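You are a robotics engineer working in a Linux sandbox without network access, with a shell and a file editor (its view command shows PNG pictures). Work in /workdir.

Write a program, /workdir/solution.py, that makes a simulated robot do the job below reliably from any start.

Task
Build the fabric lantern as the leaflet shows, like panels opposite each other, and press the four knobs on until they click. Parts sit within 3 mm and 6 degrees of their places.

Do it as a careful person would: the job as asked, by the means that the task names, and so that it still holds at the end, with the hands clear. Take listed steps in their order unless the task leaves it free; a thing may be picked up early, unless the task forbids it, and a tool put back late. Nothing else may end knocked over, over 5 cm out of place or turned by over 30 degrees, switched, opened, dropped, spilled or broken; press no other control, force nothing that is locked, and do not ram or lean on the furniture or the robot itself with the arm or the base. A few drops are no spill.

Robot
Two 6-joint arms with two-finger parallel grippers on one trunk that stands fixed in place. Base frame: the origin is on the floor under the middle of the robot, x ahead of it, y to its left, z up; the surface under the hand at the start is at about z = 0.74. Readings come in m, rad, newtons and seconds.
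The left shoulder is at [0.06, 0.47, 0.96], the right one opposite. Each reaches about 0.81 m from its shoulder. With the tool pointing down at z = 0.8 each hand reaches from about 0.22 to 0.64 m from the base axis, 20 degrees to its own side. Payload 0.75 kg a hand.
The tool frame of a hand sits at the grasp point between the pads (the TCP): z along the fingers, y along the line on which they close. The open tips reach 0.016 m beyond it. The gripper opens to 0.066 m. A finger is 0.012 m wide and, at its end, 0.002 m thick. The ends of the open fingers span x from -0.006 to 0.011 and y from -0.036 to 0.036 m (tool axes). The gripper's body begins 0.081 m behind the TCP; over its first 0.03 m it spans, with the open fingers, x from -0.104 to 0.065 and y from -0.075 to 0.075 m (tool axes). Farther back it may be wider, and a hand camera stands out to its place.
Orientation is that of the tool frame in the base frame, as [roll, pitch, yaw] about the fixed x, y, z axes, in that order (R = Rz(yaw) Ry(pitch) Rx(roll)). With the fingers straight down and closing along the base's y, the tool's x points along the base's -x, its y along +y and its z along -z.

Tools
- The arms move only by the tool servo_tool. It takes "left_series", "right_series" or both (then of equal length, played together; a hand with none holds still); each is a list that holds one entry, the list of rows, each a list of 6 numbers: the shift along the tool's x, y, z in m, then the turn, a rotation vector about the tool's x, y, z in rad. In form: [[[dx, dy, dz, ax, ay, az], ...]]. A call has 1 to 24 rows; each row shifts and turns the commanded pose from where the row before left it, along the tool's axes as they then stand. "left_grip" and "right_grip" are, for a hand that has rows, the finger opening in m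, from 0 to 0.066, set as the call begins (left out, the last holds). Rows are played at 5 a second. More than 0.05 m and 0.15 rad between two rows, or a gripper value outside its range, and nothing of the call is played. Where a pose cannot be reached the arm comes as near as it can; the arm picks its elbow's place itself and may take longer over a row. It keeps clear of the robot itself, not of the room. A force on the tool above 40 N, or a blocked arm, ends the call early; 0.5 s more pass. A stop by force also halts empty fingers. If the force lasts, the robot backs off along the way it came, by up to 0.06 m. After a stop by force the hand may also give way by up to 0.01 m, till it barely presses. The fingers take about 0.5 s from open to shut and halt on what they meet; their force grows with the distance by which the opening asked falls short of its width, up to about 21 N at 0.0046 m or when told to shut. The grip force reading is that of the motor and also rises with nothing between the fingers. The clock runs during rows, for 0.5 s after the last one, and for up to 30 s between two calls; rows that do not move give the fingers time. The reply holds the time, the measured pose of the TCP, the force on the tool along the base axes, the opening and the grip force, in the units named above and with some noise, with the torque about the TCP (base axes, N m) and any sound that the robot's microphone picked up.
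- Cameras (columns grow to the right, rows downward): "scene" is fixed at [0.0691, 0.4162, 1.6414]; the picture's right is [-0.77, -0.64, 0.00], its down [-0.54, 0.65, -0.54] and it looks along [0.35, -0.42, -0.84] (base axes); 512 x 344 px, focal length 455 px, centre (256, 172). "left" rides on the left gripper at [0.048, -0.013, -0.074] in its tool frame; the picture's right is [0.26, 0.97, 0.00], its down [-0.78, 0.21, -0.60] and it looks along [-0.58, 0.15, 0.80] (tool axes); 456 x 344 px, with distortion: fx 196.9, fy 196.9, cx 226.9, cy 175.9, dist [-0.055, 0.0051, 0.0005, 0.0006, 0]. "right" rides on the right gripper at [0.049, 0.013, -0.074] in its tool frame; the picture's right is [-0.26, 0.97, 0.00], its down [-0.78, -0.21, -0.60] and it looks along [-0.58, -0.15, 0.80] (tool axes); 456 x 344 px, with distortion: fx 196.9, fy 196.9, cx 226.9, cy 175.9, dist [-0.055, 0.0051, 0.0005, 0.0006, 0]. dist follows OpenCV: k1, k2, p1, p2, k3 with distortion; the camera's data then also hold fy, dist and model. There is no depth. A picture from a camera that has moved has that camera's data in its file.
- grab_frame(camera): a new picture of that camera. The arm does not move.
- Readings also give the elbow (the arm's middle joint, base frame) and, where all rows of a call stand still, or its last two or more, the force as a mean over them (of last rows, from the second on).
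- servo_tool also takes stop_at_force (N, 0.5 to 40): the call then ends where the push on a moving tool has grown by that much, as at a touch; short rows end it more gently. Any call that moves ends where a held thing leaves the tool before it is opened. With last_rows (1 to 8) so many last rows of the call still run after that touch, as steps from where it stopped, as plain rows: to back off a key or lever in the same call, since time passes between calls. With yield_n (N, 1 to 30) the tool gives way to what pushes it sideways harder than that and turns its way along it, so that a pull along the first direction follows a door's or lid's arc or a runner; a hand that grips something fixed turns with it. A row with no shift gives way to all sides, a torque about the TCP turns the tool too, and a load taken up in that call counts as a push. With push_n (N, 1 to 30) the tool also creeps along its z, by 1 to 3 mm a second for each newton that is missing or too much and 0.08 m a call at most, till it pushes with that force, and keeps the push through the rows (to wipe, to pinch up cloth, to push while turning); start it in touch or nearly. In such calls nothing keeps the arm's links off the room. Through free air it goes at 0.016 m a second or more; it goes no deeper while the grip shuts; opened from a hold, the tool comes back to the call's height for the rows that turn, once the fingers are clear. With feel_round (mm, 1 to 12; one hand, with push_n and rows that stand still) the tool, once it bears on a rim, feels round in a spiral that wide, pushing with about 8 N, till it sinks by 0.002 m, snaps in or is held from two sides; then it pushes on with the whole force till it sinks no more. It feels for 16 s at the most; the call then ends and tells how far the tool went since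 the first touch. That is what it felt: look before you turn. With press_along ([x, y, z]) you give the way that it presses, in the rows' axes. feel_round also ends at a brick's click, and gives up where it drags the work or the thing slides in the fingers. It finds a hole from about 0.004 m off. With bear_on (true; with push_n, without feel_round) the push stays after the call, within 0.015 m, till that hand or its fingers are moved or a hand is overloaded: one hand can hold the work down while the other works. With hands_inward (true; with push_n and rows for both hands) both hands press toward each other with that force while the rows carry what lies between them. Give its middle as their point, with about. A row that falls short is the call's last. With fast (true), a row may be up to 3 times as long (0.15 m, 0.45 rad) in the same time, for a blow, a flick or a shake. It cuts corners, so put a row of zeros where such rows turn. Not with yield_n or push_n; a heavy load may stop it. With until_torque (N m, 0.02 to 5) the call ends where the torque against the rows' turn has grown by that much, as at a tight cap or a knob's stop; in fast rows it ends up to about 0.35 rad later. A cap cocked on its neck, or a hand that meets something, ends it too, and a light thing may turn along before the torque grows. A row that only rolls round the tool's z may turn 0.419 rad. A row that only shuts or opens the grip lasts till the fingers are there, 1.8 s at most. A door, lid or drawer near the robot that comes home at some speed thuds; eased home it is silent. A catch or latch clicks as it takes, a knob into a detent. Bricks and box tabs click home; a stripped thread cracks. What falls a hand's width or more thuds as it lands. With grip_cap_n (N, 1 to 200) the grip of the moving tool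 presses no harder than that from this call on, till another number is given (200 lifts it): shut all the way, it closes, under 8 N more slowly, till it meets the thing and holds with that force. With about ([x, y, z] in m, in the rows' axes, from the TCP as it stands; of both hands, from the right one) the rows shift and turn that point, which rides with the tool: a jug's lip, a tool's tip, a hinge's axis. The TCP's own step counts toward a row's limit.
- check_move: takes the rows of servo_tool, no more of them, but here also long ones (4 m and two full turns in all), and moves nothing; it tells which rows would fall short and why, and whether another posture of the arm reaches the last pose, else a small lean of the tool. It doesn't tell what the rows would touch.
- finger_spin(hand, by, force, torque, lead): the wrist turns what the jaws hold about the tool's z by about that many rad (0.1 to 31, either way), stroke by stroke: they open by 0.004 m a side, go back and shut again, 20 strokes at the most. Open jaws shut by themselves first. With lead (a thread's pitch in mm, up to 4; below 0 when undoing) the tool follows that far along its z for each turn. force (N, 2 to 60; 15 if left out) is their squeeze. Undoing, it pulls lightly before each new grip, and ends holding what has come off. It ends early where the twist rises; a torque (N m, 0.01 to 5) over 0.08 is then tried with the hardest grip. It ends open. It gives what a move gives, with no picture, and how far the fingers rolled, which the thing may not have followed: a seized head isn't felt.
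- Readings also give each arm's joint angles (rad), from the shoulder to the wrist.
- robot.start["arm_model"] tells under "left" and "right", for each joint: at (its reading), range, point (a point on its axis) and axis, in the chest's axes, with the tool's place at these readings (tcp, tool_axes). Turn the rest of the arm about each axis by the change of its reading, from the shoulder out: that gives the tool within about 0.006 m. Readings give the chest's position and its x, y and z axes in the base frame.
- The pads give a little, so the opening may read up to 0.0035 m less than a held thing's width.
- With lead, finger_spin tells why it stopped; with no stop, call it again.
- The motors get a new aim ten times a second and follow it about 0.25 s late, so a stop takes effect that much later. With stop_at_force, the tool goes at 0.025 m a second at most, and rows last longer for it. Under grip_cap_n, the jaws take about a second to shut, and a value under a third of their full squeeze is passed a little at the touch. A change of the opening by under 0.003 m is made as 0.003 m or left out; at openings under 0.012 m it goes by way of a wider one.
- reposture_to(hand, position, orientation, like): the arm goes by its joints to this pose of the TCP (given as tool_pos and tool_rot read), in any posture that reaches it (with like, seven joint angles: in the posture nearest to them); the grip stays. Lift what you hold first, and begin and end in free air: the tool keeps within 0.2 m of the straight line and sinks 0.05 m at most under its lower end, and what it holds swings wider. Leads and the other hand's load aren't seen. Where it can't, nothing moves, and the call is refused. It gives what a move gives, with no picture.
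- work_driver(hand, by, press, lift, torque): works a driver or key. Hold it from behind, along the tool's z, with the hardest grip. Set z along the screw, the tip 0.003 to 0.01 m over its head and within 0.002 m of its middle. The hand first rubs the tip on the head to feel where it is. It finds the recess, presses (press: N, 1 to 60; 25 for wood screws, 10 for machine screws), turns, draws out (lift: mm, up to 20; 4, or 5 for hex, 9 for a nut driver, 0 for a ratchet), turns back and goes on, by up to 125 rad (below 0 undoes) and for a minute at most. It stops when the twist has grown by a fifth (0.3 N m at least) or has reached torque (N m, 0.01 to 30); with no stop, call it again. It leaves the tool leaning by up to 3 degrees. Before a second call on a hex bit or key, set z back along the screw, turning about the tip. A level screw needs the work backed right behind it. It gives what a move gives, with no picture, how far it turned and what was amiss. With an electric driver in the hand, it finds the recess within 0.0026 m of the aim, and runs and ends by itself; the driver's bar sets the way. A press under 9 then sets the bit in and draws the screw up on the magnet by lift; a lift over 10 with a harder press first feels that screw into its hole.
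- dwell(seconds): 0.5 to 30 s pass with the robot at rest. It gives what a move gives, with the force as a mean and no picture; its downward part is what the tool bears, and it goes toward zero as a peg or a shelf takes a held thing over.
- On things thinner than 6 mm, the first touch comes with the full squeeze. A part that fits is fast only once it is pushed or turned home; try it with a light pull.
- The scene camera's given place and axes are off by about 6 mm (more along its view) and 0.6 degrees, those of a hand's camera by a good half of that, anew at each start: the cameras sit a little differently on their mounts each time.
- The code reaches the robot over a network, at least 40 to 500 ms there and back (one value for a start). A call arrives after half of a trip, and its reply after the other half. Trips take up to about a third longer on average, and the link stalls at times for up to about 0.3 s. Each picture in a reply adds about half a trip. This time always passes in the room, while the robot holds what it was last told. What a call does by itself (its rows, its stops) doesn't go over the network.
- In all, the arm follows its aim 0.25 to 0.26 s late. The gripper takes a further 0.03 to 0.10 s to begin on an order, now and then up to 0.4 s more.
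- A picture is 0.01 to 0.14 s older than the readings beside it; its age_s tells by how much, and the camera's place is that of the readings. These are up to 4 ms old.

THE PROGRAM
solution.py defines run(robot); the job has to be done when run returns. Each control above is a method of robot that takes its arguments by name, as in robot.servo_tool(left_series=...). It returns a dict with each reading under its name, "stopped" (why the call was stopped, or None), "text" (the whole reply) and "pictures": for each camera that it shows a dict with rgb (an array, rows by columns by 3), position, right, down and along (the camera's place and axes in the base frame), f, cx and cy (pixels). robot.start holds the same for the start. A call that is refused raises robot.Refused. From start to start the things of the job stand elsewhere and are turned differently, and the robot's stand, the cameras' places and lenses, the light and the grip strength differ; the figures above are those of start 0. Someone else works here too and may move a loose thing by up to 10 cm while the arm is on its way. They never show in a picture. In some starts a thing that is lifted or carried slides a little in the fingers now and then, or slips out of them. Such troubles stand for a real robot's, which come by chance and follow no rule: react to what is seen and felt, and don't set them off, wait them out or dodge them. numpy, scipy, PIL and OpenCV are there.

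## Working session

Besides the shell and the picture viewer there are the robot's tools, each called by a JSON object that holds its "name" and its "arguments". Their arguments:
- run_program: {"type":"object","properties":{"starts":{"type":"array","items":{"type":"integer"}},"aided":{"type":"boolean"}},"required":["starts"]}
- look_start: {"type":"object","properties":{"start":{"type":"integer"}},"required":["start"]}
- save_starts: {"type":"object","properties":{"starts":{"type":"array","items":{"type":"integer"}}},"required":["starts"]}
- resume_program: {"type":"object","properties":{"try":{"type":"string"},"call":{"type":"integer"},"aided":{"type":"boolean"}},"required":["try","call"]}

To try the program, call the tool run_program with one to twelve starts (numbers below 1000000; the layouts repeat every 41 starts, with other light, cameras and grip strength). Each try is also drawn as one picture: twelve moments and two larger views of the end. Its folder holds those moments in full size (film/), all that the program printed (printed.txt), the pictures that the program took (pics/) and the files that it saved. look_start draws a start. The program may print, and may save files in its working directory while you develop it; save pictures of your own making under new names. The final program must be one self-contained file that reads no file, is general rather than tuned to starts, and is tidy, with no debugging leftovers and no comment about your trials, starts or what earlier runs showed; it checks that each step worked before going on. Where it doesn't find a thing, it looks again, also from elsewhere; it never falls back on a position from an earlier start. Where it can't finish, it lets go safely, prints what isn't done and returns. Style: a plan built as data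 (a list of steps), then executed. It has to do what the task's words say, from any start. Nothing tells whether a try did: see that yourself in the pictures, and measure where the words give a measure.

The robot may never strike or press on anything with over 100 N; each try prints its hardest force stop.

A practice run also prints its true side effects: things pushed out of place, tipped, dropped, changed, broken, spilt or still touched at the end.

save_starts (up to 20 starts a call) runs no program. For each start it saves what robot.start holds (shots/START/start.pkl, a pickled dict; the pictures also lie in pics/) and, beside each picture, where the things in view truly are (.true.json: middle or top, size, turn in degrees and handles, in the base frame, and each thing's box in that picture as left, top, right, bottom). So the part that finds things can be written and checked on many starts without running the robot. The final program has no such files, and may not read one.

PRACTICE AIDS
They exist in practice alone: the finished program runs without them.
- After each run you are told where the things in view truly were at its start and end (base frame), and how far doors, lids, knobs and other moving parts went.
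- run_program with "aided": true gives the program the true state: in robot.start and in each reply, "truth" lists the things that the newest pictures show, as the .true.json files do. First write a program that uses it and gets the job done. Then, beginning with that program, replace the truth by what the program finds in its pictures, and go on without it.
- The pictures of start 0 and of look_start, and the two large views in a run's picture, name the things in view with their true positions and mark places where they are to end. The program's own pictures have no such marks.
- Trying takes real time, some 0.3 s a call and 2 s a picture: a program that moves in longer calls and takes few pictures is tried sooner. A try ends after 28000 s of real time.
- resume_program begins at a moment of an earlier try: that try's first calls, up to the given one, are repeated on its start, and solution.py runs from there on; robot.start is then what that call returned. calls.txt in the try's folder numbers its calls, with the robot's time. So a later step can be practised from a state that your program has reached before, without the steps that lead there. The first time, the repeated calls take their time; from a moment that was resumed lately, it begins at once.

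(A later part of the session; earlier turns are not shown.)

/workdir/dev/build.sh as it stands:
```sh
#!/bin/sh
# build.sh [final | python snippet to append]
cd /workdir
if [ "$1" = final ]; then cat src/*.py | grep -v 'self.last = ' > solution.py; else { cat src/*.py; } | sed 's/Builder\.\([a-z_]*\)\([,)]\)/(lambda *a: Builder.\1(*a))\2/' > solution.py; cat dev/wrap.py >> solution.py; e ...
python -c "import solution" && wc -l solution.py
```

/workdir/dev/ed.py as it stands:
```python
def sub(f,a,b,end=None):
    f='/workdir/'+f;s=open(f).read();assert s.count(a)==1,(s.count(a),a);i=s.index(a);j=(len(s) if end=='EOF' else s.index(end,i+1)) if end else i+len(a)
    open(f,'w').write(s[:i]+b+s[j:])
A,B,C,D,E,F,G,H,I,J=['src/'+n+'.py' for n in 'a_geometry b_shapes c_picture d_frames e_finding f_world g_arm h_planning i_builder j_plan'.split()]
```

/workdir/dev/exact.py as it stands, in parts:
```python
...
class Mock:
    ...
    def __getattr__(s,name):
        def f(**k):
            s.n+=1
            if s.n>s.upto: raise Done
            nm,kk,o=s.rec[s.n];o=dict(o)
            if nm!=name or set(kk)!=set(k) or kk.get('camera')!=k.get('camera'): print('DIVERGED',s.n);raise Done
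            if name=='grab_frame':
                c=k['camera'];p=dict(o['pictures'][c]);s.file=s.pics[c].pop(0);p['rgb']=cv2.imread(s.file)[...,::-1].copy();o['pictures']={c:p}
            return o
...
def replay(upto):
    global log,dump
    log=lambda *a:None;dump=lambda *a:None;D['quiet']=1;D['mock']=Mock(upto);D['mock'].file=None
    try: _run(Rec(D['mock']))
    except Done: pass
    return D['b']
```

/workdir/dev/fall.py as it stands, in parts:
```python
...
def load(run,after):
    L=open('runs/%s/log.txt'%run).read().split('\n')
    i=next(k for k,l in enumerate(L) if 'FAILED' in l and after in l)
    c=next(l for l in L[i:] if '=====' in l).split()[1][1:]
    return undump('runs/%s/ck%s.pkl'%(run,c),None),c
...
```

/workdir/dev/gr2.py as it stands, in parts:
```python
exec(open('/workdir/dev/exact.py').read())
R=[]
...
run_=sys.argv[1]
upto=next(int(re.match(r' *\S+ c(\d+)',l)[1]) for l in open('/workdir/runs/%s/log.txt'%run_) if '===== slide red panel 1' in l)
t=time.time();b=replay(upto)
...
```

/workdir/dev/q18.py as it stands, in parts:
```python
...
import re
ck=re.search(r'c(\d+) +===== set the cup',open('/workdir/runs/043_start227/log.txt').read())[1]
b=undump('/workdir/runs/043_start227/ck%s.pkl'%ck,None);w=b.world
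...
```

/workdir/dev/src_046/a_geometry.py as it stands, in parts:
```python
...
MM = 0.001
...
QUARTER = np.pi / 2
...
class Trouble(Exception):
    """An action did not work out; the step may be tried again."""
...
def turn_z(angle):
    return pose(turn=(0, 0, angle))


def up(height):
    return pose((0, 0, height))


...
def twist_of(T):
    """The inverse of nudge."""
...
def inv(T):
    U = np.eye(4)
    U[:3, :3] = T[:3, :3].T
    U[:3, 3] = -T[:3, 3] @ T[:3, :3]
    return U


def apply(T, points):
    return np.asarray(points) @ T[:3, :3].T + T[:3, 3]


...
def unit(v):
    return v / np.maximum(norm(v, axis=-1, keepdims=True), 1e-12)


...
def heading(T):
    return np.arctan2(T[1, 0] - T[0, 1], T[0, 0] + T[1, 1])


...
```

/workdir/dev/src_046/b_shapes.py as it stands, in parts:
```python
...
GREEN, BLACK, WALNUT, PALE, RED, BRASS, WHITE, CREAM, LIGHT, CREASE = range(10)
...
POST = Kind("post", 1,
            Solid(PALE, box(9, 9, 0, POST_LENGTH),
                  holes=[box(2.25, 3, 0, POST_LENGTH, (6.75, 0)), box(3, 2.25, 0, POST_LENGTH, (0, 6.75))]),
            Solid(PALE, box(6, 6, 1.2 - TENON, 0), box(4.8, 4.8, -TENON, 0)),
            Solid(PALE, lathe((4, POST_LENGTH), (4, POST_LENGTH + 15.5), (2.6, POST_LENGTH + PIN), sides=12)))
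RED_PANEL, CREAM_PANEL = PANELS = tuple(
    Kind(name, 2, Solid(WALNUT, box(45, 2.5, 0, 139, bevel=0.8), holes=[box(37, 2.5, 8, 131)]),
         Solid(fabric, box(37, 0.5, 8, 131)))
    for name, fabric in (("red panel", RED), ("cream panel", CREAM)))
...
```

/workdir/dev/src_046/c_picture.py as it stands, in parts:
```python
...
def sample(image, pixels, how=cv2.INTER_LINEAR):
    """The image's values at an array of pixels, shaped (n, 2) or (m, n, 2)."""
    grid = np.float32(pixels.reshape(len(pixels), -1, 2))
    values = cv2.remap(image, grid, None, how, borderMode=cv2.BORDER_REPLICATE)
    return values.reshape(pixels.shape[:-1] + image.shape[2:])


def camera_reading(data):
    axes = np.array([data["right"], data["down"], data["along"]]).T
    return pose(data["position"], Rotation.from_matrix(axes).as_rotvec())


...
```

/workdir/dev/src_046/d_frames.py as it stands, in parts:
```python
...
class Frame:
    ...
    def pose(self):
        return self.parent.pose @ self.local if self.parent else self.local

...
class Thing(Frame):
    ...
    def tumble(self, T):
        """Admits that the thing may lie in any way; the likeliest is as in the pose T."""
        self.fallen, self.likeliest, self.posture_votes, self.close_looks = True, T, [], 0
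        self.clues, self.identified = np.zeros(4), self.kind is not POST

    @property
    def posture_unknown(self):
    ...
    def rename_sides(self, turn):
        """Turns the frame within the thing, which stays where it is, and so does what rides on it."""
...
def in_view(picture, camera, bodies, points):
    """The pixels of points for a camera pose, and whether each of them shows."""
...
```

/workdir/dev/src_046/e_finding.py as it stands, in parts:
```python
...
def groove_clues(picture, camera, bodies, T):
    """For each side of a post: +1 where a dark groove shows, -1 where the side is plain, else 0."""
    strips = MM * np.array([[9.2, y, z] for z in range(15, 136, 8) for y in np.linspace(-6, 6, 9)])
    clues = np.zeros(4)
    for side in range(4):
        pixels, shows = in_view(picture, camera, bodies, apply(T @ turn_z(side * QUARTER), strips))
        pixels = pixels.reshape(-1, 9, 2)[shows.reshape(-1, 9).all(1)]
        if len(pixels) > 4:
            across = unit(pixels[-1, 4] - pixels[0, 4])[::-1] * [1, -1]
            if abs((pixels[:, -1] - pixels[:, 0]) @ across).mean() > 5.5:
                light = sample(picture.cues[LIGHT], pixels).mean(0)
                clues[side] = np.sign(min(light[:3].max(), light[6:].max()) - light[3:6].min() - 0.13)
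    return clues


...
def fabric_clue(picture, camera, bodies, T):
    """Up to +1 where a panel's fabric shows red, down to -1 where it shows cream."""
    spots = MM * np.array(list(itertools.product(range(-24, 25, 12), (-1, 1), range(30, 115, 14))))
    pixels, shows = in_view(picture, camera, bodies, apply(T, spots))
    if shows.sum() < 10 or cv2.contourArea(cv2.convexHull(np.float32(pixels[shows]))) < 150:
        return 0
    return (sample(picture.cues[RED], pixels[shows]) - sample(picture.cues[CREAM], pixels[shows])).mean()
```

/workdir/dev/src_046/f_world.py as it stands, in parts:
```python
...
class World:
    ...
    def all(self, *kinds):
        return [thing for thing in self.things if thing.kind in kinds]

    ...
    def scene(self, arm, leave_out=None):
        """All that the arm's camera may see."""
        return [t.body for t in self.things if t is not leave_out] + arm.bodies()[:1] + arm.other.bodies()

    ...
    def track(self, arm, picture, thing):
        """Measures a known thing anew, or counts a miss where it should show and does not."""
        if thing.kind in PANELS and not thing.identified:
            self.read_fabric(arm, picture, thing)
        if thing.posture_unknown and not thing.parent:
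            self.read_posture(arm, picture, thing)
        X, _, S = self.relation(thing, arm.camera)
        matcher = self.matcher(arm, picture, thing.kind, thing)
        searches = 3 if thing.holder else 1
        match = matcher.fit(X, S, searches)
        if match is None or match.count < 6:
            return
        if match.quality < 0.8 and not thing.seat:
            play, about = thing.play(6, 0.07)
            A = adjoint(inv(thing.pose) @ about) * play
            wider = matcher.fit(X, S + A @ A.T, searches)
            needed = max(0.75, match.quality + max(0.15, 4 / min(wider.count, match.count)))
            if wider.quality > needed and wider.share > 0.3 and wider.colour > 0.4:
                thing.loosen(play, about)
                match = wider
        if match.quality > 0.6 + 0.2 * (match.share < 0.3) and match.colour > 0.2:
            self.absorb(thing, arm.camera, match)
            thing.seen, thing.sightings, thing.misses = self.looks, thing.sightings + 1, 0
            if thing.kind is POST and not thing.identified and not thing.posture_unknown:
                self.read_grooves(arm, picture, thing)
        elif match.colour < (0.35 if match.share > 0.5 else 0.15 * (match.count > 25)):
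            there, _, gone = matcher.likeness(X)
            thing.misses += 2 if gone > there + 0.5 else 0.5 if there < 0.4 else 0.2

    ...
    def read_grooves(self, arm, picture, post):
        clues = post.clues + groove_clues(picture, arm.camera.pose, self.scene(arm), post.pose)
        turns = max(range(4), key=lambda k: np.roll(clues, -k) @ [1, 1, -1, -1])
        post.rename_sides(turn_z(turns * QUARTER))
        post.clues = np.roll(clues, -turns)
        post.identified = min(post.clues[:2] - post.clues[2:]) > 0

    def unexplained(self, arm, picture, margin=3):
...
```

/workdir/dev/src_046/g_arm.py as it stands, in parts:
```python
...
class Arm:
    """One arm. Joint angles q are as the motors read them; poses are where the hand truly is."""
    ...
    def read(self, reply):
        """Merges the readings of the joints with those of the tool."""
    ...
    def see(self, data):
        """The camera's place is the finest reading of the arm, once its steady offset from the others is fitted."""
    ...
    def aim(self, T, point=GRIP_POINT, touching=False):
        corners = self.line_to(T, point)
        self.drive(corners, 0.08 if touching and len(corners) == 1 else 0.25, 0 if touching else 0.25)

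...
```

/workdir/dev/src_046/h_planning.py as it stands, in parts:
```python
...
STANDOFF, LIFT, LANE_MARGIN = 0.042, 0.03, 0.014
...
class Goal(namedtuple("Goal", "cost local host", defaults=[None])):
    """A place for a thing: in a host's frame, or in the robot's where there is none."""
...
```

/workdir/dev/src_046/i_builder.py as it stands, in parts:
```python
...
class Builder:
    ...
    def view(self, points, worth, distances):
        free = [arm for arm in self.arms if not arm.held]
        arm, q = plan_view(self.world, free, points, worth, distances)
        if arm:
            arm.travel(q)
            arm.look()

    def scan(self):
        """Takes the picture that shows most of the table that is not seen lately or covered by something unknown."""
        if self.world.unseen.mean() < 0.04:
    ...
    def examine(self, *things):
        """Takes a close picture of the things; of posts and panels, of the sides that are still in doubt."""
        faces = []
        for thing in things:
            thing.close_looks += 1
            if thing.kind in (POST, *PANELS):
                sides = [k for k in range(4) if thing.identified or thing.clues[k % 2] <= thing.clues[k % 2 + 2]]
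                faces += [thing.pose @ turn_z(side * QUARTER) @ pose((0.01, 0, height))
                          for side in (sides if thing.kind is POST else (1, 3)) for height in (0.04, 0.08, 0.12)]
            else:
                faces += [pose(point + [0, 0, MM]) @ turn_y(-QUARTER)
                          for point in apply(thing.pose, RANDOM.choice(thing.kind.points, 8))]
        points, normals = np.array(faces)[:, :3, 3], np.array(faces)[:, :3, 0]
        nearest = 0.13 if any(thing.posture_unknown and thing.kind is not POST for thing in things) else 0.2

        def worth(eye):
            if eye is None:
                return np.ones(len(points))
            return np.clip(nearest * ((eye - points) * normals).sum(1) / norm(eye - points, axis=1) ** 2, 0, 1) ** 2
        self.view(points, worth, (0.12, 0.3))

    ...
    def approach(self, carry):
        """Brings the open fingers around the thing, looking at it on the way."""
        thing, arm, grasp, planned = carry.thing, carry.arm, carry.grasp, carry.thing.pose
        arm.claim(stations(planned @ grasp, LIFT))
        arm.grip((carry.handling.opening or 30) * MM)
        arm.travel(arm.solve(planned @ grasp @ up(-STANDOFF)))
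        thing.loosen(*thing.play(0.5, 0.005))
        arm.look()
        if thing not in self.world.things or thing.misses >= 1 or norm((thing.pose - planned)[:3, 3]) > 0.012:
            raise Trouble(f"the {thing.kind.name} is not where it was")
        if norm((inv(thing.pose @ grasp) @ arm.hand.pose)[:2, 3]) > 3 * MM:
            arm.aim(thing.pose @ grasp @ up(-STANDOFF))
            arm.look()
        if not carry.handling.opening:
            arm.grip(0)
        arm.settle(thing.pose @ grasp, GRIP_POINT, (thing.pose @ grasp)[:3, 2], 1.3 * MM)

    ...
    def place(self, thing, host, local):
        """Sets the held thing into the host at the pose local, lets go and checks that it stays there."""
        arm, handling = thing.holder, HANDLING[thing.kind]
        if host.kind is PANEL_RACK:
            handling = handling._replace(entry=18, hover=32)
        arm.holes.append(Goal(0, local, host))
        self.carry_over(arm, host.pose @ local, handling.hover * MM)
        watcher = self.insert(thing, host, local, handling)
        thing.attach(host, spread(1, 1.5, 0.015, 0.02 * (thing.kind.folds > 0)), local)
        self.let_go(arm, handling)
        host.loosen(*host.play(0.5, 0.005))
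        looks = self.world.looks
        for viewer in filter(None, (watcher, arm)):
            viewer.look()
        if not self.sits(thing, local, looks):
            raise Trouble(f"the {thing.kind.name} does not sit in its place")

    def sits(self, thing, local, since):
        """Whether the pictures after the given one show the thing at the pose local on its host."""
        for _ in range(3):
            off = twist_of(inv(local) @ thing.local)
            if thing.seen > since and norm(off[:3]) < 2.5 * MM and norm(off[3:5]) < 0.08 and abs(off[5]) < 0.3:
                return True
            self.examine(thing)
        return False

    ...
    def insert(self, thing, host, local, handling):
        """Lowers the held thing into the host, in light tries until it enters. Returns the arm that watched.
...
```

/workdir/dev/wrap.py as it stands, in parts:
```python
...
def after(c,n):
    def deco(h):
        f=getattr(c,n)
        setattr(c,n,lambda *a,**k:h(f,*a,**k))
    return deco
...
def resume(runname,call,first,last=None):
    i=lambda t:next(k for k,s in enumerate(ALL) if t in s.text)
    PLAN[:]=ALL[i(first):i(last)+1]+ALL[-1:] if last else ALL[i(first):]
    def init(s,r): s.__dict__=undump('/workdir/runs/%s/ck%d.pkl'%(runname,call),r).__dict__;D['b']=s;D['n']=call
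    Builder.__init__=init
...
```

```bash
cd /workdir; sed -i "s/    except Done: pass/    except (Done,KeyError): pass/; s/print('DIVERGED',s.n)/print('DIVERGED',s.n,nm,name,list(kk),list(k))/" dev/exact.py
export OMP_NUM_THREADS=1 OPENBLAS_NUM_THREADS=1
for r in 043_start227 043_start233; do python dev/gr2.py $r 2>&1 | tail -4 & done; wait; grep -n "RANDOM = \|set(\|{rider" src/*.py
```

```text
043_start227 264 183 4 183 52 s
043_start233 271 116 4 116 59 s
src/a_geometry.py:25:RANDOM = np.random.default_rng(0)
src/e_finding.py:34:        groups = [(m, inner[material[near > 0] == m]) for m in set(material[(near > 0) & (~rough | is_lying(rest))])]
src/e_finding.py:35:        for rider in {rider for rider, _ in RIDERS.get(kind, ())}:
```

```bash
cd /workdir; export OMP_NUM_THREADS=1 OPENBLAS_NUM_THREADS=1
(ls runs | grep -E '^(043|040|038)_' | grep -v -E '227|233' | sort -r | xargs -P2 -I{} sh -c 'python dev/gr2.py {} 2>&1 | tail -2' > /tmp/gr.log) ; cat /tmp/gr.log
```

```text
set the cup into the base: the cup is not where it was
043_start237 329 241 4 241 78 s
stand post 4 in its socket: the post does not sit in its place
043_start236 279 222 4 222 83 s
043_start228 298 232 4 232 71 s
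043_start234 276 200 4 200 90 s
set the candle into the cup: the candle is not where it was
040_start214 224 146 4 146 53 s
set the cup into the base: the cup slipped out of the fingers
040_start213 270 128 4 128 65 s
040_start212 235 180 4 180 61 s
040_start211 248 138 4 138 74 s
040_start210 242 172 4 172 59 s
040_start208 233 158 4 158 52 s
lay the base between the arms: the base slipped out of the fingers
040_start209 273 131 4 131 77 s
040_start206 256 157 4 157 58 s
040_start207 274 133 4 133 69 s
040_start205 249 149 4 149 63 s
lay the base between the arms: the cup is not where it was
040_start200 291 168 4 168 65 s
DIVERGED 4 grab_frame reposture_to ['camera'] ['hand', 'position', 'orientation', 'like']
038_start204 232 0 0 0 1 s
DIVERGED 4 grab_frame reposture_to ['camera'] ['hand', 'position', 'orientation', 'like']
038_start203 255 0 0 0 1 s
DIVERGED 3 servo_tool servo_tool ['right_series'] ['left_series']
038_start202 339 0 0 0 1 s
DIVERGED 4 grab_frame reposture_to ['camera'] ['hand', 'position', 'orientation', 'like']
038_start201 277 0 0 0 1 s
DIVERGED 14 grab_frame reposture_to ['camera'] ['hand', 'position', 'orientation', 'like']
038_start200 508 5 2 0 3 s
DIVERGED 3 servo_tool servo_tool ['right_series'] ['left_series']
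038_start199 246 0 0 0 1 s
DIVERGED 4 grab_frame reposture_to ['camera'] ['hand', 'position', 'orientation', 'like']
038_start198 276 0 0 0 1 s
DIVERGED 3 servo_tool servo_tool ['right_series'] ['left_series']
038_start197 384 0 0 0 1 s
DIVERGED 3 servo_tool servo_tool ['left_series'] ['right_series']
038_start195 250 0 0 0 1 s
DIVERGED 4 grab_frame reposture_to ['camera'] ['hand', 'position', 'orientation', 'like']
038_start192 249 0 0 0 2 s
DIVERGED 3 servo_tool servo_tool ['left_series'] ['right_series']
038_start191 230 0 0 0 2 s
DIVERGED 4 grab_frame reposture_to ['camera'] ['hand', 'position', 'orientation', 'like']
038_start190 284 0 0 0 1 s
lay the base between the arms: the knob is not where it was
040_start1005 267 170 4 170 64 s
```

```bash
cd /workdir; cat > dev/gr3.py <<'EOF'
import pickle,glob,numpy as np,sys
sys.path.insert(0,'dev')
R=[r for f in sorted(glob.glob('/tmp/gr_04*.pkl')) for r in pickle.load(open(f,'rb'))]
for r in R:
    L=r['L'].mean(0);r['c']=min(L[:3].max(),L[6:].max())-L[3:6].min();r['g']=r['side']<2;r['w']=r['wd'].mean();r['rows']=len(r['L'])
    e=r['eye'];r['az']=np.degrees(np.arctan2(e[1],e[0]-.009));r['used']=r['w']>5.5 and r['rows']>4
if __name__=='__main__':
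    for st in('rack','own','watched','base'):
        for g in(True,False):
            c=np.array([r['c'] for r in R if r['used'] and r['state']==st and r['g']==g])
            if len(c): print(st,'groove' if g else 'plain',len(c),'wrong',((c>.13)!=g).sum(),np.percentile(c,[0,1,5,25,50,75,95,99,100]).round(2))
    for r in R:
        if r['used'] and (r['c']>.13)!=r['g']: print(r['run'],r['post'],r['side'],r['state'],'n',r['n'],'c %.2f w %.1f rows %d az %.0f q %.2f'%(r['c'],r['w'],r['rows'],r['az'],r['q']),r['sight'],r['was'],(r['L'].mean(0)-r['L'].mean()).round(2),r['pale'].mean().round(2))
EOF
python dev/gr3.py
```

```text
rack groove 555 wrong 4 [0.02 0.25 0.35 0.54 0.67 0.87 1.19 1.37 1.52]
rack plain 155 wrong 0 [-0.06 -0.06 -0.05 -0.03 -0.03 -0.02 -0.    0.04  0.07]
own groove 218 wrong 0 [0.53 0.54 0.59 0.84 0.9  0.95 1.01 1.02 1.03]
own plain 158 wrong 0 [-0.06 -0.06 -0.05 -0.04 -0.03 -0.02 -0.02 -0.01 -0.01]
watched groove 212 wrong 0 [0.41 0.45 0.53 0.74 0.9  1.04 1.4  1.51 1.63]
watched plain 122 wrong 0 [-0.06 -0.06 -0.05 -0.04 -0.03 -0.02  0.03  0.05  0.05]
base groove 495 wrong 0 [0.25 0.32 0.47 0.87 0.99 1.09 1.27 1.38 1.45]
base plain 423 wrong 0 [-0.08 -0.06 -0.05 -0.03 -0.02 -0.02 -0.    0.04  0.06]
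040_start210 1 1 rack n 20 c 0.02 w 6.1 rows 8 az 14 q 0.61 2 False [ 0.17  0.1   0.03 -0.02 -0.05 -0.06 -0.07 -0.06 -0.04] 0.9
043_start237 2 1 rack n 188 c 0.09 w 6.0 rows 16 az -12 q 0.72 10 True [ 0.04  0.03  0.01 -0.02 -0.04 -0.05 -0.03  0.01  0.06] 0.99
043_start237 2 1 rack n 193 c 0.09 w 6.0 rows 16 az -12 q 0.77 11 True [ 0.03  0.02 -0.   -0.03 -0.05 -0.05 -0.02  0.02  0.08] 0.99
043_start237 2 1 rack n 203 c 0.09 w 6.0 rows 16 az -12 q 0.70 12 True [ 0.04  0.02 -0.   -0.03 -0.05 -0.06 -0.02  0.03  0.09] 0.99
```

{"name": "save_starts", "arguments": {"starts": [269]}}

```text
shots/269: start.pkl, pics/000_scene.true.json, pics/000_right.true.json, pics/000_left.true.json
```

```bash
cd /workdir; cat > dev/gr4.py <<'EOF'
import glob,json,pickle,sys
for _f in sorted(glob.glob('/workdir/src/*.py')): exec(compile(open(_f).read(),_f,'exec'))
np.set_printoptions(suppress=True,precision=2,linewidth=200)
RANDOM=np.random.default_rng(int(sys.argv[1]))
class R: start=pickle.load(open('shots/269/start.pkl','rb'))
d='runs/046_start269/pics/'
def load(p):
    j=json.load(open(p[:-3]+'json'));j['rgb']=cv2.imread(p)[...,::-1].copy();return j
ps=sorted(glob.glob(d+'*t.png'),key=lambda p:int(p.split('/')[-1].split('_')[0]))
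for p in ps[:2]: R.start['pictures'][p.split('_')[-1][:-4]]=load(p)
Arm.take_command=lambda a:None
_g=groove_clues;cur=['start']
def groove_clues(picture,camera,bodies,T):
    c=_g(picture,camera,bodies,T)
    strips = MM * np.array([[9.2, y, z] for z in range(15, 136, 8) for y in np.linspace(-6, 6, 9)])
    for side in np.flatnonzero(c):
        F=T @ turn_z(side * QUARTER)
        pixels, shows = in_view(picture, camera, bodies, apply(F, strips))
        pixels = pixels.reshape(-1, 9, 2)[shows.reshape(-1, 9).all(1)]
        across = unit(pixels[-1, 4] - pixels[0, 4])[::-1] * [1, -1];L=sample(picture.cues[LIGHT], pixels).mean(0)
        print(cur[0],(T[:2,3]*1e3).round(),'faces %4.0f'%np.degrees(heading(F)),'%+.2f'%c[side],'w %.1f rows %d'%(abs((pixels[:, -1] - pixels[:, 0]) @ across).mean(),len(pixels)),L-L.mean(),pixels[:,4].mean(0).round())
    return c
b=Builder(R);A={a.name:a for a in b.arms}
for p in ps[2:int(sys.argv[2])]:
    j=load(p);a=A[p.split('_')[-1][:-4]];cur[0]=p.split('/')[-1];a.reading=camera_reading(j)@inv(a.mount);a.see(j)
print([((t.pose[:2,3]*1e3).round(),round(np.degrees(heading(t.pose))),t.clues) for t in b.world.all(POST)])
EOF
python dev/gr4.py 0 14; python - <<'EOF'
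import json,glob
for t in json.load(open(glob.glob('/workdir/shots/269/pics/*scene.true.json')[0])):
    if 'post' in str(t.get('name')): print({k:v for k,v in t.items() if k not in('box',)})
EOF
```

```text
009_right.png [630.  54.] faces -168 +1.00 w 5.6 rows 16 [ 0.2   0.14  0.04 -0.09 -0.19 -0.19 -0.1   0.03  0.16] [265. 283.]
009_right.png [619. 105.] faces -168 +1.00 w 5.7 rows 16 [ 0.22  0.17  0.07 -0.07 -0.18 -0.19 -0.11 -0.01  0.08] [289. 278.]
009_right.png [608. 156.] faces -168 -1.00 w 5.7 rows 16 [ 0.2   0.12  0.04 -0.04 -0.1  -0.11 -0.08 -0.04  0.01] [314. 273.]
009_right.png [597. 207.] faces -168 -1.00 w 5.6 rows 16 [ 0.06  0.01 -0.03 -0.06 -0.05 -0.02  0.01  0.03  0.05] [338. 267.]
014_right.png [628.  54.] faces -168 +1.00 w 12.2 rows 6 [ 0.23  0.25  0.04 -0.3  -0.41 -0.37 -0.04  0.28  0.31] [311.  20.]
017_left.png [593. 207.] faces  102 -1.00 w 5.7 rows 10 [ 0.01 -0.03 -0.02 -0.    0.01  0.02  0.02  0.   -0.01] [273. 228.]
029_right.png [627.  51.] faces -168 +1.00 w 5.9 rows 16 [ 0.25  0.18  0.05 -0.12 -0.24 -0.22 -0.09  0.05  0.15] [194. 243.]
032_left.png [616. 101.] faces -168 +1.00 w 6.2 rows 9 [ 0.29  0.19  0.02 -0.17 -0.31 -0.24 -0.07  0.08  0.21] [220. 312.]
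032_left.png [605. 153.] faces -168 +1.00 w 6.2 rows 9 [ 0.25  0.17  0.05 -0.09 -0.2  -0.19 -0.09  0.01  0.09] [247. 312.]
032_left.png [627.  51.] faces -168 +1.00 w 6.2 rows 9 [ 0.15  0.1  -0.03 -0.18 -0.27 -0.19 -0.02  0.15  0.29] [193. 313.]
[(array([627.,  51.]), 102, array([0., 4., 0., 0.])), (array([616., 101.]), 102, array([0., 2., 0., 0.])), (array([605., 153.]), -78, array([0., 0., 0., 0.])), (array([594., 203.]), -78, array([ 0.,  0., -1., -1.]))]Traceback (most recent call last):
  File "<stdin>", line 3, in <module>
AttributeError: 'str' object has no attribute 'get'
```

```bash
cd /workdir; python - <<'EOF'
exec(open('dev/ed.py').read())
sub(E,'''    """For each side of a post: +1 where a dark groove shows, -1 where the side is plain, else 0."""''',
'''    """For each side of a post: up to +1 where a dark groove shows, down to -1 where it is plain; less from afar."""''')
sub(E,'''            if abs((pixels[:, -1] - pixels[:, 0]) @ across).mean() > 5.5:
                light = sample(picture.cues[LIGHT], pixels).mean(0)
                clues[side] = np.sign(min(light[:3].max(), light[6:].max()) - light[3:6].min() - 0.13)
''','''            width = abs((pixels[:, -1] - pixels[:, 0]) @ across).mean()
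            light = sample(picture.cues[LIGHT], pixels).mean(0)
            shade = min(light[:3].max(), light[6:].max()) - light[3:6].min()
            clues[side] = np.clip((shade - 0.08) / 0.1, -1, 1) * np.clip((width - 4.5) / 4, 0, 1)
''')
sub(F,"if thing.kind is POST and not thing.identified and not thing.posture_unknown:","if thing.kind is POST and not thing.seat and not thing.posture_unknown:")
sub(F,'''        clues = post.clues + groove_clues(picture, arm.camera.pose, self.scene(arm), post.pose)
        turns = max(range(4), key=lambda k: np.roll(clues, -k) @ [1, 1, -1, -1])
''','''        """Numbers a post's sides so that the first two have the grooves; a held post keeps its numbers."""
        clues = post.clues + groove_clues(picture, arm.camera.pose, self.scene(arm), post.pose)
        turns = 0 if post.holder else max(range(4), key=lambda k: np.roll(clues, -k) @ [1, 1, -1, -1])
''')
sub(F,"post.identified = min(post.clues[:2] - post.clues[2:]) > 0\n","post.identified = min(post.clues[:2] - post.clues[2:]) > 0.7\n")
EOF
python dev/gr4.py 0 75 | cut -c1-135 | grep -E '\[59|\[58|array'
cat > dev/gr5.py <<'EOF'
exec(open('dev/gr3.py').read().split("if __name__")[0])
import collections
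clue=lambda r:np.clip((r['c']-.08)/.1,-1,1)*np.clip((r['w']-4.5)/4,0,1)*(r['rows']>4)
G=collections.defaultdict(list)
for r in R:G[r['run'],r['post']].append(r)
a=[];b=[]
for k,L in G.items():
    held=[r['n'] for r in L if r['state'] in('own','watched')]
    if not held: print('no held',k);continue
    def margin(L): return min(sum(clue(r)*(1 if r['g'] else -1) for r in L if r['side']%2==ax) for ax in(0,1))
    a.append(margin([r for r in L if r['n']<min(held)]))
    fb=min([r['n'] for r in L if r['state']=='base'],default=0)
    b.append(margin([r for r in L if min(held)<=r['n']<=max(fb+1,max(held)) ]))
print(np.sort(a).round(1));print(np.sort(b).round(1))
EOF
python dev/gr5.py
```

```text
009_right.png [597. 207.] faces -168 +0.06 w 5.6 rows 16 [ 0.06  0.01 -0.03 -0.06 -0.05 -0.02  0.01  0.03  0.05] [338. 267.]
029_right.png [595. 203.] faces  -78 +0.04 w 4.7 rows 16 [ 0.14  0.07 -0.02 -0.1  -0.13 -0.11 -0.04  0.04  0.14] [242. 288.]
032_left.png [594. 203.] faces -168 +0.39 w 6.1 rows 10 [ 0.08  0.01 -0.06 -0.12 -0.12 -0.06  0.03  0.11  0.14] [274. 314.]
037_right.png [594. 204.] faces  -78 +0.97 w 8.4 rows 10 [ 0.29  0.18 -0.15 -0.43 -0.31 -0.05  0.12  0.16  0.18] [297.  96.]
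039_left.png [594. 205.] faces -168 +1.00 w 16.0 rows 16 [ 0.23  0.25  0.05 -0.4  -0.49 -0.39  0.07  0.35  0.34] [248. 221.]
099_left.png [594. 203.] faces -168 +0.47 w 6.4 rows 16 [ 0.18  0.12 -0.04 -0.23 -0.31 -0.2   0.01  0.19  0.29] [160. 253.]
126_right.png [594. 203.] faces  -78 +0.40 w 6.1 rows 15 [ 0.24  0.12 -0.09 -0.24 -0.23 -0.13  0.    0.11  0.21] [226. 291.]
130_left.png [594. 203.] faces -168 +1.00 w 10.9 rows 8 [ 0.2   0.14 -0.04 -0.32 -0.49 -0.34  0.09  0.36  0.39] [199. 299.]
132_left.png [594. 203.] faces -168 +1.00 w 10.7 rows 8 [ 0.19  0.15  0.01 -0.27 -0.48 -0.38  0.05  0.34  0.39] [200. 297.]
156_right.png [594. 203.] faces -168 +0.33 w 5.8 rows 6 [ 0.17  0.06 -0.09 -0.24 -0.28 -0.17  0.04  0.22  0.28] [308. 294.]
163_right.png [594. 203.] faces -168 +0.39 w 6.1 rows 7 [ 0.18  0.07 -0.08 -0.24 -0.3  -0.18  0.04  0.22  0.29] [314. 310.]
167_right.png [594. 203.] faces -168 +0.40 w 6.1 rows 7 [ 0.18  0.06 -0.09 -0.24 -0.29 -0.17  0.05  0.22  0.29] [314. 314.]
176_right.png [594. 203.] faces -168 +0.27 w 5.6 rows 5 [ 0.2   0.09 -0.06 -0.22 -0.27 -0.17  0.01  0.18  0.25] [309. 285.]
191_right.png [594. 203.] faces -168 +0.26 w 5.5 rows 5 [ 0.17  0.06 -0.07 -0.2  -0.24 -0.15  0.02  0.18  0.24] [239. 323.]
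202_right.png [594. 203.] faces -168 +0.24 w 5.5 rows 6 [ 0.15  0.04 -0.09 -0.22 -0.25 -0.14  0.05  0.2   0.27] [241. 320.]
223_left.png [594. 203.] faces -168 +1.00 w 12.5 rows 15 [ 0.21  0.22  0.12 -0.23 -0.47 -0.35 -0.02  0.24  0.28] [364. 104.]
223_left.png [594. 203.] faces  -78 +1.00 w 11.0 rows 13 [ 0.3   0.21 -0.1  -0.33 -0.32 -0.18  0.06  0.17  0.19] [345.  98.]
[(array([626.,  50.]), -168, array([11.46,  0.9 ,  0.  , -0.16])), (array([615., 101.]), 102, array([ 0.74,  8.67, -1.42,  0.  ])), (ar
[0.6 0.7 0.9 0.9 1.  1.  1.1 1.2 1.2 1.2 1.3 1.4 1.4 1.6 1.6 1.6 1.8 1.8
 1.9 2.  2.  2.  2.  2.  2.  2.  2.1 2.1 2.1 2.1 2.3 2.4 2.5 2.5 2.5 2.5
 2.5 2.5 2.6 2.8 3.  3.1 3.2 3.3 3.3 3.3 3.3 3.6 3.6 3.7 4.  4.2 4.2 4.2
 4.5 4.6 4.6 4.6 4.7 4.7 5.  5.  5.2 5.3 5.5 5.7 5.7 6.  6.2 6.2 7.  7.7]
[-0.2  0.   0.   0.   0.   0.   0.   0.   0.   0.   0.   0.   0.   0.
  0.   0.   0.   0.   0.   0.   0.   0.   0.   0.   0.   0.   0.   0.
  0.   0.   0.   0.   0.   0.   0.   0.   0.   0.   0.   0.   0.1  0.5
  0.5  0.6  0.7  1.   1.   1.9  2.1  3.   3.   3.3  3.9  3.9  4.   4.5
  4.6  4.8  4.9  5.   5.   5.   5.   5.   5.   5.   5.2  7.   8.3  8.8
  9.   9.7]
```

```bash
cd /workdir; sed -n '/^def plan_view/,$p' src/h_planning.py
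```

```text
def plan_view(world, arms, points, worth, distances, bodies=None):
    """The arm and posture that show most of the points; worth(eye) rates each point from a camera's place.

    The bodies stand for the other arm where that is going to move.
    """
    others = {arm: world.bodies(arm.other.hand) + (bodies or arm.other.bodies()) for arm in arms}
    rooms = {arm: Room(world, others[arm], arm.room().floor) for arm in arms}

    def better(best, arm, q):
        if strain(q) > 9:
            return best
        fingers = arm.bodies(q)[0]
        camera = fingers.pose @ arm.camera.local
        values = worth(camera[:3, 3]) / (1 + 0.15 * np.sqrt(abs(q - arm.q) @ LEVERS))
        if values.sum() <= best.value or fingers.pose[0, 3] > 0.57 or camera[0, 3] < 0.15:
            return best
        pixels, shows = in_view(arm.picture, camera, [fingers, *others[arm]], points)
        value = values @ (shows * (0.6 + 0.4 * arm.picture.shows(pixels, 40)))
        return View(value, arm, q) if value > best.value and min(arm.spare(rooms[arm], q, 0.03)) > 0.025 else best

    best, wanted = View(0, None, None), worth(None) + 0.1
    for arm in arms:
        best = better(best, arm, arm.q) if bodies else best
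        for target in RANDOM.choice(points, 600 if bodies else 150, p=wanted / wanted.sum()):
            best = better(best, arm, view_of(arm, target, RANDOM.uniform(*distances)))
    for _ in range(150 if bodies else 40):
        if best.arm:
            best = better(best, best.arm, best.q + RANDOM.normal(0, 0.025, 6) / LEVERS)
    return best.arm, best.q


def view_of(arm, target, distance):
    """A random posture in which the arm's camera faces the target."""
    outward = target - shoulder(arm.side)
    yaw = np.arctan2(outward[1], outward[0])
    turn = turn_z(yaw + RANDOM.normal(0, 0.6)) @ turn_y(RANDOM.uniform(-1.7, 0.1)) @ TOOL_DOWN
    sight = unit(np.array([RANDOM.normal(0, 0.2), RANDOM.normal(-0.15, 0.2), 1]))
    target_from_hand = apply(arm.camera.local, distance * sight)
    return arm.solve(pose(target) @ turn @ turn_z(RANDOM.normal(0, 0.7)) @ pose(-target_from_hand))
```

```bash
cd /workdir; python - <<'EOF'
exec(open('dev/ed.py').read())
sub(D,'''        self.clues, self.identified = np.zeros(4), self.kind is not POST

''','''        self.doubt_grooves()

    def doubt_grooves(self):
        self.clues, self.identified = np.zeros(4), self.kind is not POST

    @property
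    def unread_sides(self):
        """The sides of a post of which it is not yet clear whether they have a groove."""
        return [side for side in range(4) if self.clues[side % 2] - self.clues[side % 2 + 2] < 0.7]

''')
sub(F,"post.identified = min(post.clues[:2] - post.clues[2:]) > 0.7\n","post.identified = not post.unread_sides\n")
sub(I,'''                sides = [k for k in range(4) if thing.identified or thing.clues[k % 2] <= thing.clues[k % 2 + 2]]
''','''                sides = (thing.unread_sides or range(4)) if thing.kind is POST else (1, 3)
''')
sub(I,"for side in (sides if thing.kind is POST else (1, 3)) for height","for side in sides for height")
sub(I,'''        thing, arm, grasp, planned = carry.thing, carry.arm, carry.grasp, carry.thing.pose
''','''        thing, arm, grasp, planned = carry.thing, carry.arm, carry.grasp, carry.thing.pose

        def look():
            arm.look()
            off = twist_of(inv(planned) @ thing.pose)
            if thing not in self.world.things or thing.misses >= 1 or norm(off[:3]) > 0.012 or norm(off[3:]) > 1:
                raise Trouble(f"the {thing.kind.name} is not as it was seen")

''')
sub(I,'''        arm.look()
        if thing not in self.world.things or thing.misses >= 1 or norm((thing.pose - planned)[:3, 3]) > 0.012:
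            raise Trouble(f"the {thing.kind.name} is not where it was")
''','''        look()
''')
sub(I,'''            arm.aim(thing.pose @ grasp @ up(-STANDOFF))
            arm.look()
''','''            arm.aim(thing.pose @ grasp @ up(-STANDOFF))
            look()
''')
sub(I,'''        arm.holes.append(Goal(0, local, host))
''','''        arm.holes.append(Goal(0, local, host))
        thing.doubt_grooves()
''')
sub(I,'''        """Whether the pictures after the given one show the thing at the pose local on its host."""
        for _ in range(3):
            off = twist_of(inv(local) @ thing.local)
            if thing.seen > since and norm(off[:3]) < 2.5 * MM and norm(off[3:5]) < 0.08 and abs(off[5]) < 0.3:
                return True
''','''        """Whether the pictures after the given one show the thing, grooves and all, at the pose local on its host."""
        for _ in range(4):
            off = twist_of(inv(local) @ thing.local)
            in_place = norm(off[:3]) < 2.5 * MM and norm(off[3:5]) < 0.08 and abs(off[5]) < 0.3
            if in_place and thing.seen > since and thing.identified:
                return True
''')
EOF
grep -n "def twist_of" -A4 src/a_geometry.py
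for r in 043_start227 043_start233 043_start234; do grep "===== stand post 1" runs/$r/log.txt; done
cat > dev/inj.py <<'EOF'
Thing.close_looks=0
def wrong_posts(runname,call,turns):
    resume(runname,call,'stand post 1','slide red panel 1');ini=Builder.__init__
    def init(s,r):
        ini(s,r)
        for t,k in zip(s.world.all(POST),turns):
            t.rename_sides(turn_z(k*QUARTER));t.clues=np.array([500.,500,-500,-500])
    Builder.__init__=init
EOF
```

```text
62:def twist_of(T):
63-    """The inverse of nudge."""
64-    if np.trace(T) > 3.9999:
65-        turn = np.array([T[2, 1] - T[1, 2], T[0, 2] - T[2, 0], T[1, 0] - T[0, 1]]) / 2
66-    else:
 277.6 c137  ===== stand post 1 in its socket
 334.4 c159  ===== stand post 1 in its socket
 400.6 c176  ===== stand post 1 in its socket
```

```bash
cd /workdir; dev/build.sh "$(cat dev/inj.py)
wrong_posts('043_start227',137,(1,2,3,0))"
```

```text
2432 solution.py
```

{"name": "resume_program", "arguments": {"try": "043_start227", "call": 137, "aided": true}}

```text
start 227: the program ran to its end; ended at 706 s after 256 calls; force stops 0; side effects: none; picture: runs/048_start227/film.png
truly, at the start (base frame, m): lantern base middle [0.328, -0.096, 0.752], turned 180.0 degrees; brass candle cup middle [0.618, -0.051, 0.75], turned -127.0 degrees; battery candle middle [0.605, -0.251, 0.769], turned -138.0 degrees; grooved post middle [0.559, 0.27, 0.835], turned -174.0 degrees; red lantern panel middle [0.469, -0.197, 0.815], turned 0.0 degrees; grooved post middle [0.564, 0.218, 0.835], turned 96.0 degrees; cream lantern panel middle [0.469, -0.238, 0.815], turned 0.0 degrees; grooved post middle [0.57, 0.166, 0.835], turned 96.0 degrees; red lantern panel middle [0.469, -0.286, 0.815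], turned 0.0 degrees; grooved post middle [0.575, 0.115, 0.835], turned -174.0 degrees; cream lantern panel middle [0.469, -0.341, 0.815], turned 0.0 degrees; lantern top frame middle [0.385, 0.273, 0.768], turned 74.0 degrees; red knob middle [0.265, 0.243, 0.749], turned -71.0 degrees; red knob middle [0.496, -0.047, 0.749], turned -10.0 degrees; red knob middle [0.435, 0.069, 0.749], turned 78.0 degrees; red knob middle [0.301, 0.061, 0.749], turned -176.0 degrees
truly, at the end (base frame, m): lantern base middle [0.293, -0.07, 0.752], turned -157.0 degrees; brass candle cup middle [0.294, -0.07, 0.767], turned 76.0 degrees; battery candle middle [0.295, -0.07, 0.79], turned -11.0 degrees; grooved post middle [0.359, -0.097, 0.835], turned 112.0 degrees; red lantern panel middle [0.469, -0.197, 0.815], turned 0.0 degrees; grooved post middle [0.266, -0.135, 0.835], turned 23.0 degrees; cream lantern panel middle [0.469, -0.238, 0.815], turned 0.0 degrees; grooved post middle [0.228, -0.043, 0.835], turned -68.0 degrees; red lantern panel middle [0.313, -0.116, 0.833], turned 22.0 degrees; grooved post middle [0.32, -0.004, 0.835], turned -157.0 degrees; cream lantern panel middle [0.469, -0.341, 0.815], turned 0.0 degrees; lantern top frame middle [0.385, 0.273, 0.768], turned 74.0 degrees; red knob middle [0.265, 0.243, 0.749], turned -71.0 degrees; red knob middle [0.496, -0.047, 0.749], turned -10.0 degrees; red knob middle [0.435, 0.069, 0.749], turned 78.0 degrees; red knob middle [0.32, -0.263, 0.749], turned -155.0 degrees
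```

```bash
cd /workdir; ls runs | tail -3; grep -E '=====|>seize|>examine|>set_aside|>insert|socket:|grooves:|>scan' runs/048_start227/log.txt | cut -c1-130
```

```text
046_start275
046_start277
048_start227
   0.0 c137  ===== stand post 1 in its socket
   0.0 c137   >seize  post[564. 223. 834.] left cost 3.7 lean 25 goal [ 268. -132.  764.]
 300.3 c145   >insert  post[ 263. -132.  862.] base[294. -67. 752.]  
 324.3 c162   >examine  post[ 268. -132.  836.]
 328.9 c164   >examine  post[ 267. -131.  836.]
 331.2 c166   >examine  post[ 267. -131.  836.]
 335.7 c168   >examine  post[ 267. -131.  836.]
stand post 1 in its socket: the post does not sit in its place
 338.7 c170   >examine  post[ 267. -132.  836.]
 341.8 c172   >examine  post[ 267. -132.  836.]
 344.2 c174   >examine  post[ 267. -132.  836.]
 346.7 c176   >examine  post[ 267. -132.  836.]
 350.2 c178   >seize  post[ 267. -132.  836.] right cost 0.5 lean 5 goal [ 267. -132.  764.]
 368.2 c186   >insert  post[ 267. -131.  868.] base[294. -66. 752.]  
 388.1 c202   >examine  post[ 267. -132.  836.]
 390.8 c204  ===== stand post 2 in its socket
 390.8 c204   >seize  post[558. 275. 835.] left cost 1.3 lean 25 goal [360. -93. 764.]
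 411.6 c212   >insert  post[361. -93. 864.] base[294. -66. 752.]  
 438.4 c230   >examine  post[360. -93. 836.]
 442.2 c232  ===== stand post 3 in its socket
 442.2 c232   >seize  post[570. 172. 835.] left cost 1.0 lean 15 goal [228. -39. 764.]
 459.4 c240   >insert  post[226. -42. 865.] base[294. -66. 752.]  
 475.9 c255   >examine  post[229. -39. 835.]
 482.7 c257   >examine  post[228. -39. 835.]
 485.9 c259   >examine  post[228. -39. 835.]
 488.6 c261   >examine  post[228. -39. 835.]
stand post 3 in its socket: the post does not sit in its place
 490.6 c263   >examine  post[228. -39. 835.]
 492.9 c265   >examine  post[228. -39. 835.]
 495.6 c267   >examine  post[228. -39. 835.]
 498.8 c269   >examine  post[228. -39. 835.]
 500.6 c271   >seize  post[228. -39. 835.] left cost 1.0 lean 0 goal [229. -40. 764.]
 525.0 c281   >insert  post[230. -42. 866.] base[294. -66. 752.]  
 548.0 c298  ===== stand post 4 in its socket
 548.0 c298   >seize  post[575. 120. 835.] left cost 1.6 lean 25 goal [321.  -1. 764.]
 568.6 c309   >insert  post[322.  -3. 867.] base[294. -66. 752.]  
 586.4 c324   >examine  post[321.  -1. 835.]
 591.6 c326   >examine  post[320.  -1. 835.]
 594.8 c328   >examine  post[320.  -1. 835.]
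 597.0 c330   >examine  post[320.  -1. 835.]
stand post 4 in its socket: the post does not sit in its place
 599.5 c332   >examine  post[320.  -1. 835.]
 603.0 c334   >examine  post[321.  -0. 835.]
 607.2 c336   >examine  post[321.  -1. 835.]
 610.0 c338   >examine  post[321.  -1. 835.]
 612.1 c340   >seize  post[321.  -1. 835.] right cost 0.4 lean 0 goal [321.  -1. 764.]
 639.1 c350   >insert  post[320.  -1. 865.] base[294. -66. 752.]  
 655.9 c363  ===== slide red panel 1 into the grooves
 655.9 c363   >seize  red panel[ 471. -283.  816.] right cost 0.1 lean 0 goal [ 313. -113.  764.]
 674.7 c371   >insert  red panel[ 309. -112. 1006.] base[294. -67. 752.]  
 695.6 c390  ===== take the hands away
```

```bash
cd /workdir; cat dev/post_test.py; cat dev/res_drop.py | head -30; cat > dev/fab.py <<'EOF'
exec(open('/workdir/dev/exact.py').read())
R={}
@after(World,'track')
def _(f,s,arm,p,th):
    if th.kind in PANELS:
        c=fabric_clue(p,arm.camera.pose,s.scene(arm),th.pose)
        if c: R.setdefault(th,[]).append(c)
    f(s,arm,p,th)
upto=next(int(re.match(r' *\S+ c(\d+)',l)[1]) for l in open('/workdir/runs/%s/log.txt'%run_) if '===== set the cup' in l)
replay(upto)
print(run_,*['%s n%d min %.2f med %.2f|'%(th.kind.name[0],len(c),min(np.array(c)*(1 if th.kind is RED_PANEL else -1)),abs(np.median(c))) for th,c in R.items()])
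EOF
export OMP_NUM_THREADS=1 OPENBLAS_NUM_THREADS=1
ls runs | grep -E '^(043|040)_' | xargs -P2 -I{} sh -c 'python dev/fab.py {} 2>&1 | tail -1'
```

```text
# replays the pictures after a drop from the step's checkpoint
import sys;sys.path[:0]=['/workdir','/workdir/dev']
import solution as S
from solution import *
from crops import frames
import re,glob
S.log=lambda *a:None;D['quiet']=1
@after(World,'read_posture')
def _(f,s,a,p,t):
    n=len(t.posture_votes);f(s,a,p,t)
    if len(t.posture_votes)>n:
        v=np.array(t.posture_votes[-1]);print('   c%d'%D['n'],short(t),'tilt %.0f be %.0f'%(np.degrees(tilt(t.pose)),np.degrees(bearing(t.pose))),(v-v.max()).round().astype(int))
for run,a,z in [x.split(':') for x in sys.argv[2:]]:
    run=sys.argv[1]+'_start'+run;a,z=int(a),int(z);L=open('runs/%s/log.txt'%run).read()
    ck=max(c for c in (int(re.findall(r'ck(\d+)',f)[0]) for f in glob.glob('runs/%s/ck*'%run)) if c<=a)
    b=undump('runs/%s/ck%d.pkl'%(run,ck),None);w=b.world;A={x.name:x for x in b.arms};rec=pickle.load(open('runs/%s/rec2.pkl'%run,'rb'))[0];print(run,a,z)
    for c,k,p in re.findall(r' c(\d+) +>seize +([a-z ]+)\[(.*?)\]',L):
        if ck<=int(c)<a and w.all(*[t.kind for t in w.things if t.kind.name==k]): w.forget(min([t for t in w.things if t.kind.name==k],key=lambda t:norm(t.middle*1e3-np.array(p.split(),float))))
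    for n,h,p,t in frames(run,a,z):
        o=next(r[2] for r in rec[n::-1] if r[0]!='grab_frame');D['n']=n
        for x in b.arms: x.read(o)
        A[h].see(p)
def resume_dropped(table):
    i=lambda t:next(k for k,s in enumerate(ALL) if t in s.text)
    PLAN[:]=ALL[i('stand post 1'):i('stand post 4')+1]+ALL[-1:]
    def init(s,r):
        runname,ck,xy=table[min(table,key=lambda t:abs(t-r.start['t']))]
        s.__dict__=undump('/workdir/runs/%s/ck%d.pkl'%(runname,ck),r).__dict__;D['b']=s;D['n']=ck
        for a in s.arms: a.read(r.start)
        for a in s.arms: a.take_command()
        s.world.forget(min(s.world.all(POST),key=lambda t:norm(t.middle[:2]-xy)))
    Builder.__init__=init
resume_dropped({380.3:('035_start32',190,(.503,.289)),377.9:('035_start34',185,(.504,.153)),342:('035_start36',146,(.507,.256))})
040_start200
040_start1005
040_start205
040_start206
040_start207
040_start208
040_start210
040_start209
040_start211
040_start212
040_start214
040_start213 c n1 min 0.62 med 0.62| r n2 min 0.98 med 0.99| c n1 min 0.75 med 0.75|
043_start227
043_start228
043_start233
043_start234
043_start236
043_start237
```

```bash
cd /workdir; export OMP_NUM_THREADS=1 OPENBLAS_NUM_THREADS=1; time python dev/fab.py 043_start227; python dev/fab.py 043_start227;  python dev/gr2.py 043_start227
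```

```text
DIVERGED 4 grab_frame reposture_to ['camera'] ['hand', 'position', 'orientation', 'like']
043_start227
DIVERGED 4 grab_frame reposture_to ['camera'] ['hand', 'position', 'orientation', 'like']
043_start227
043_start227 264 183 4 183 51 s
real	0m1.447s
user	0m1.405s
sys	0m0.056s
```

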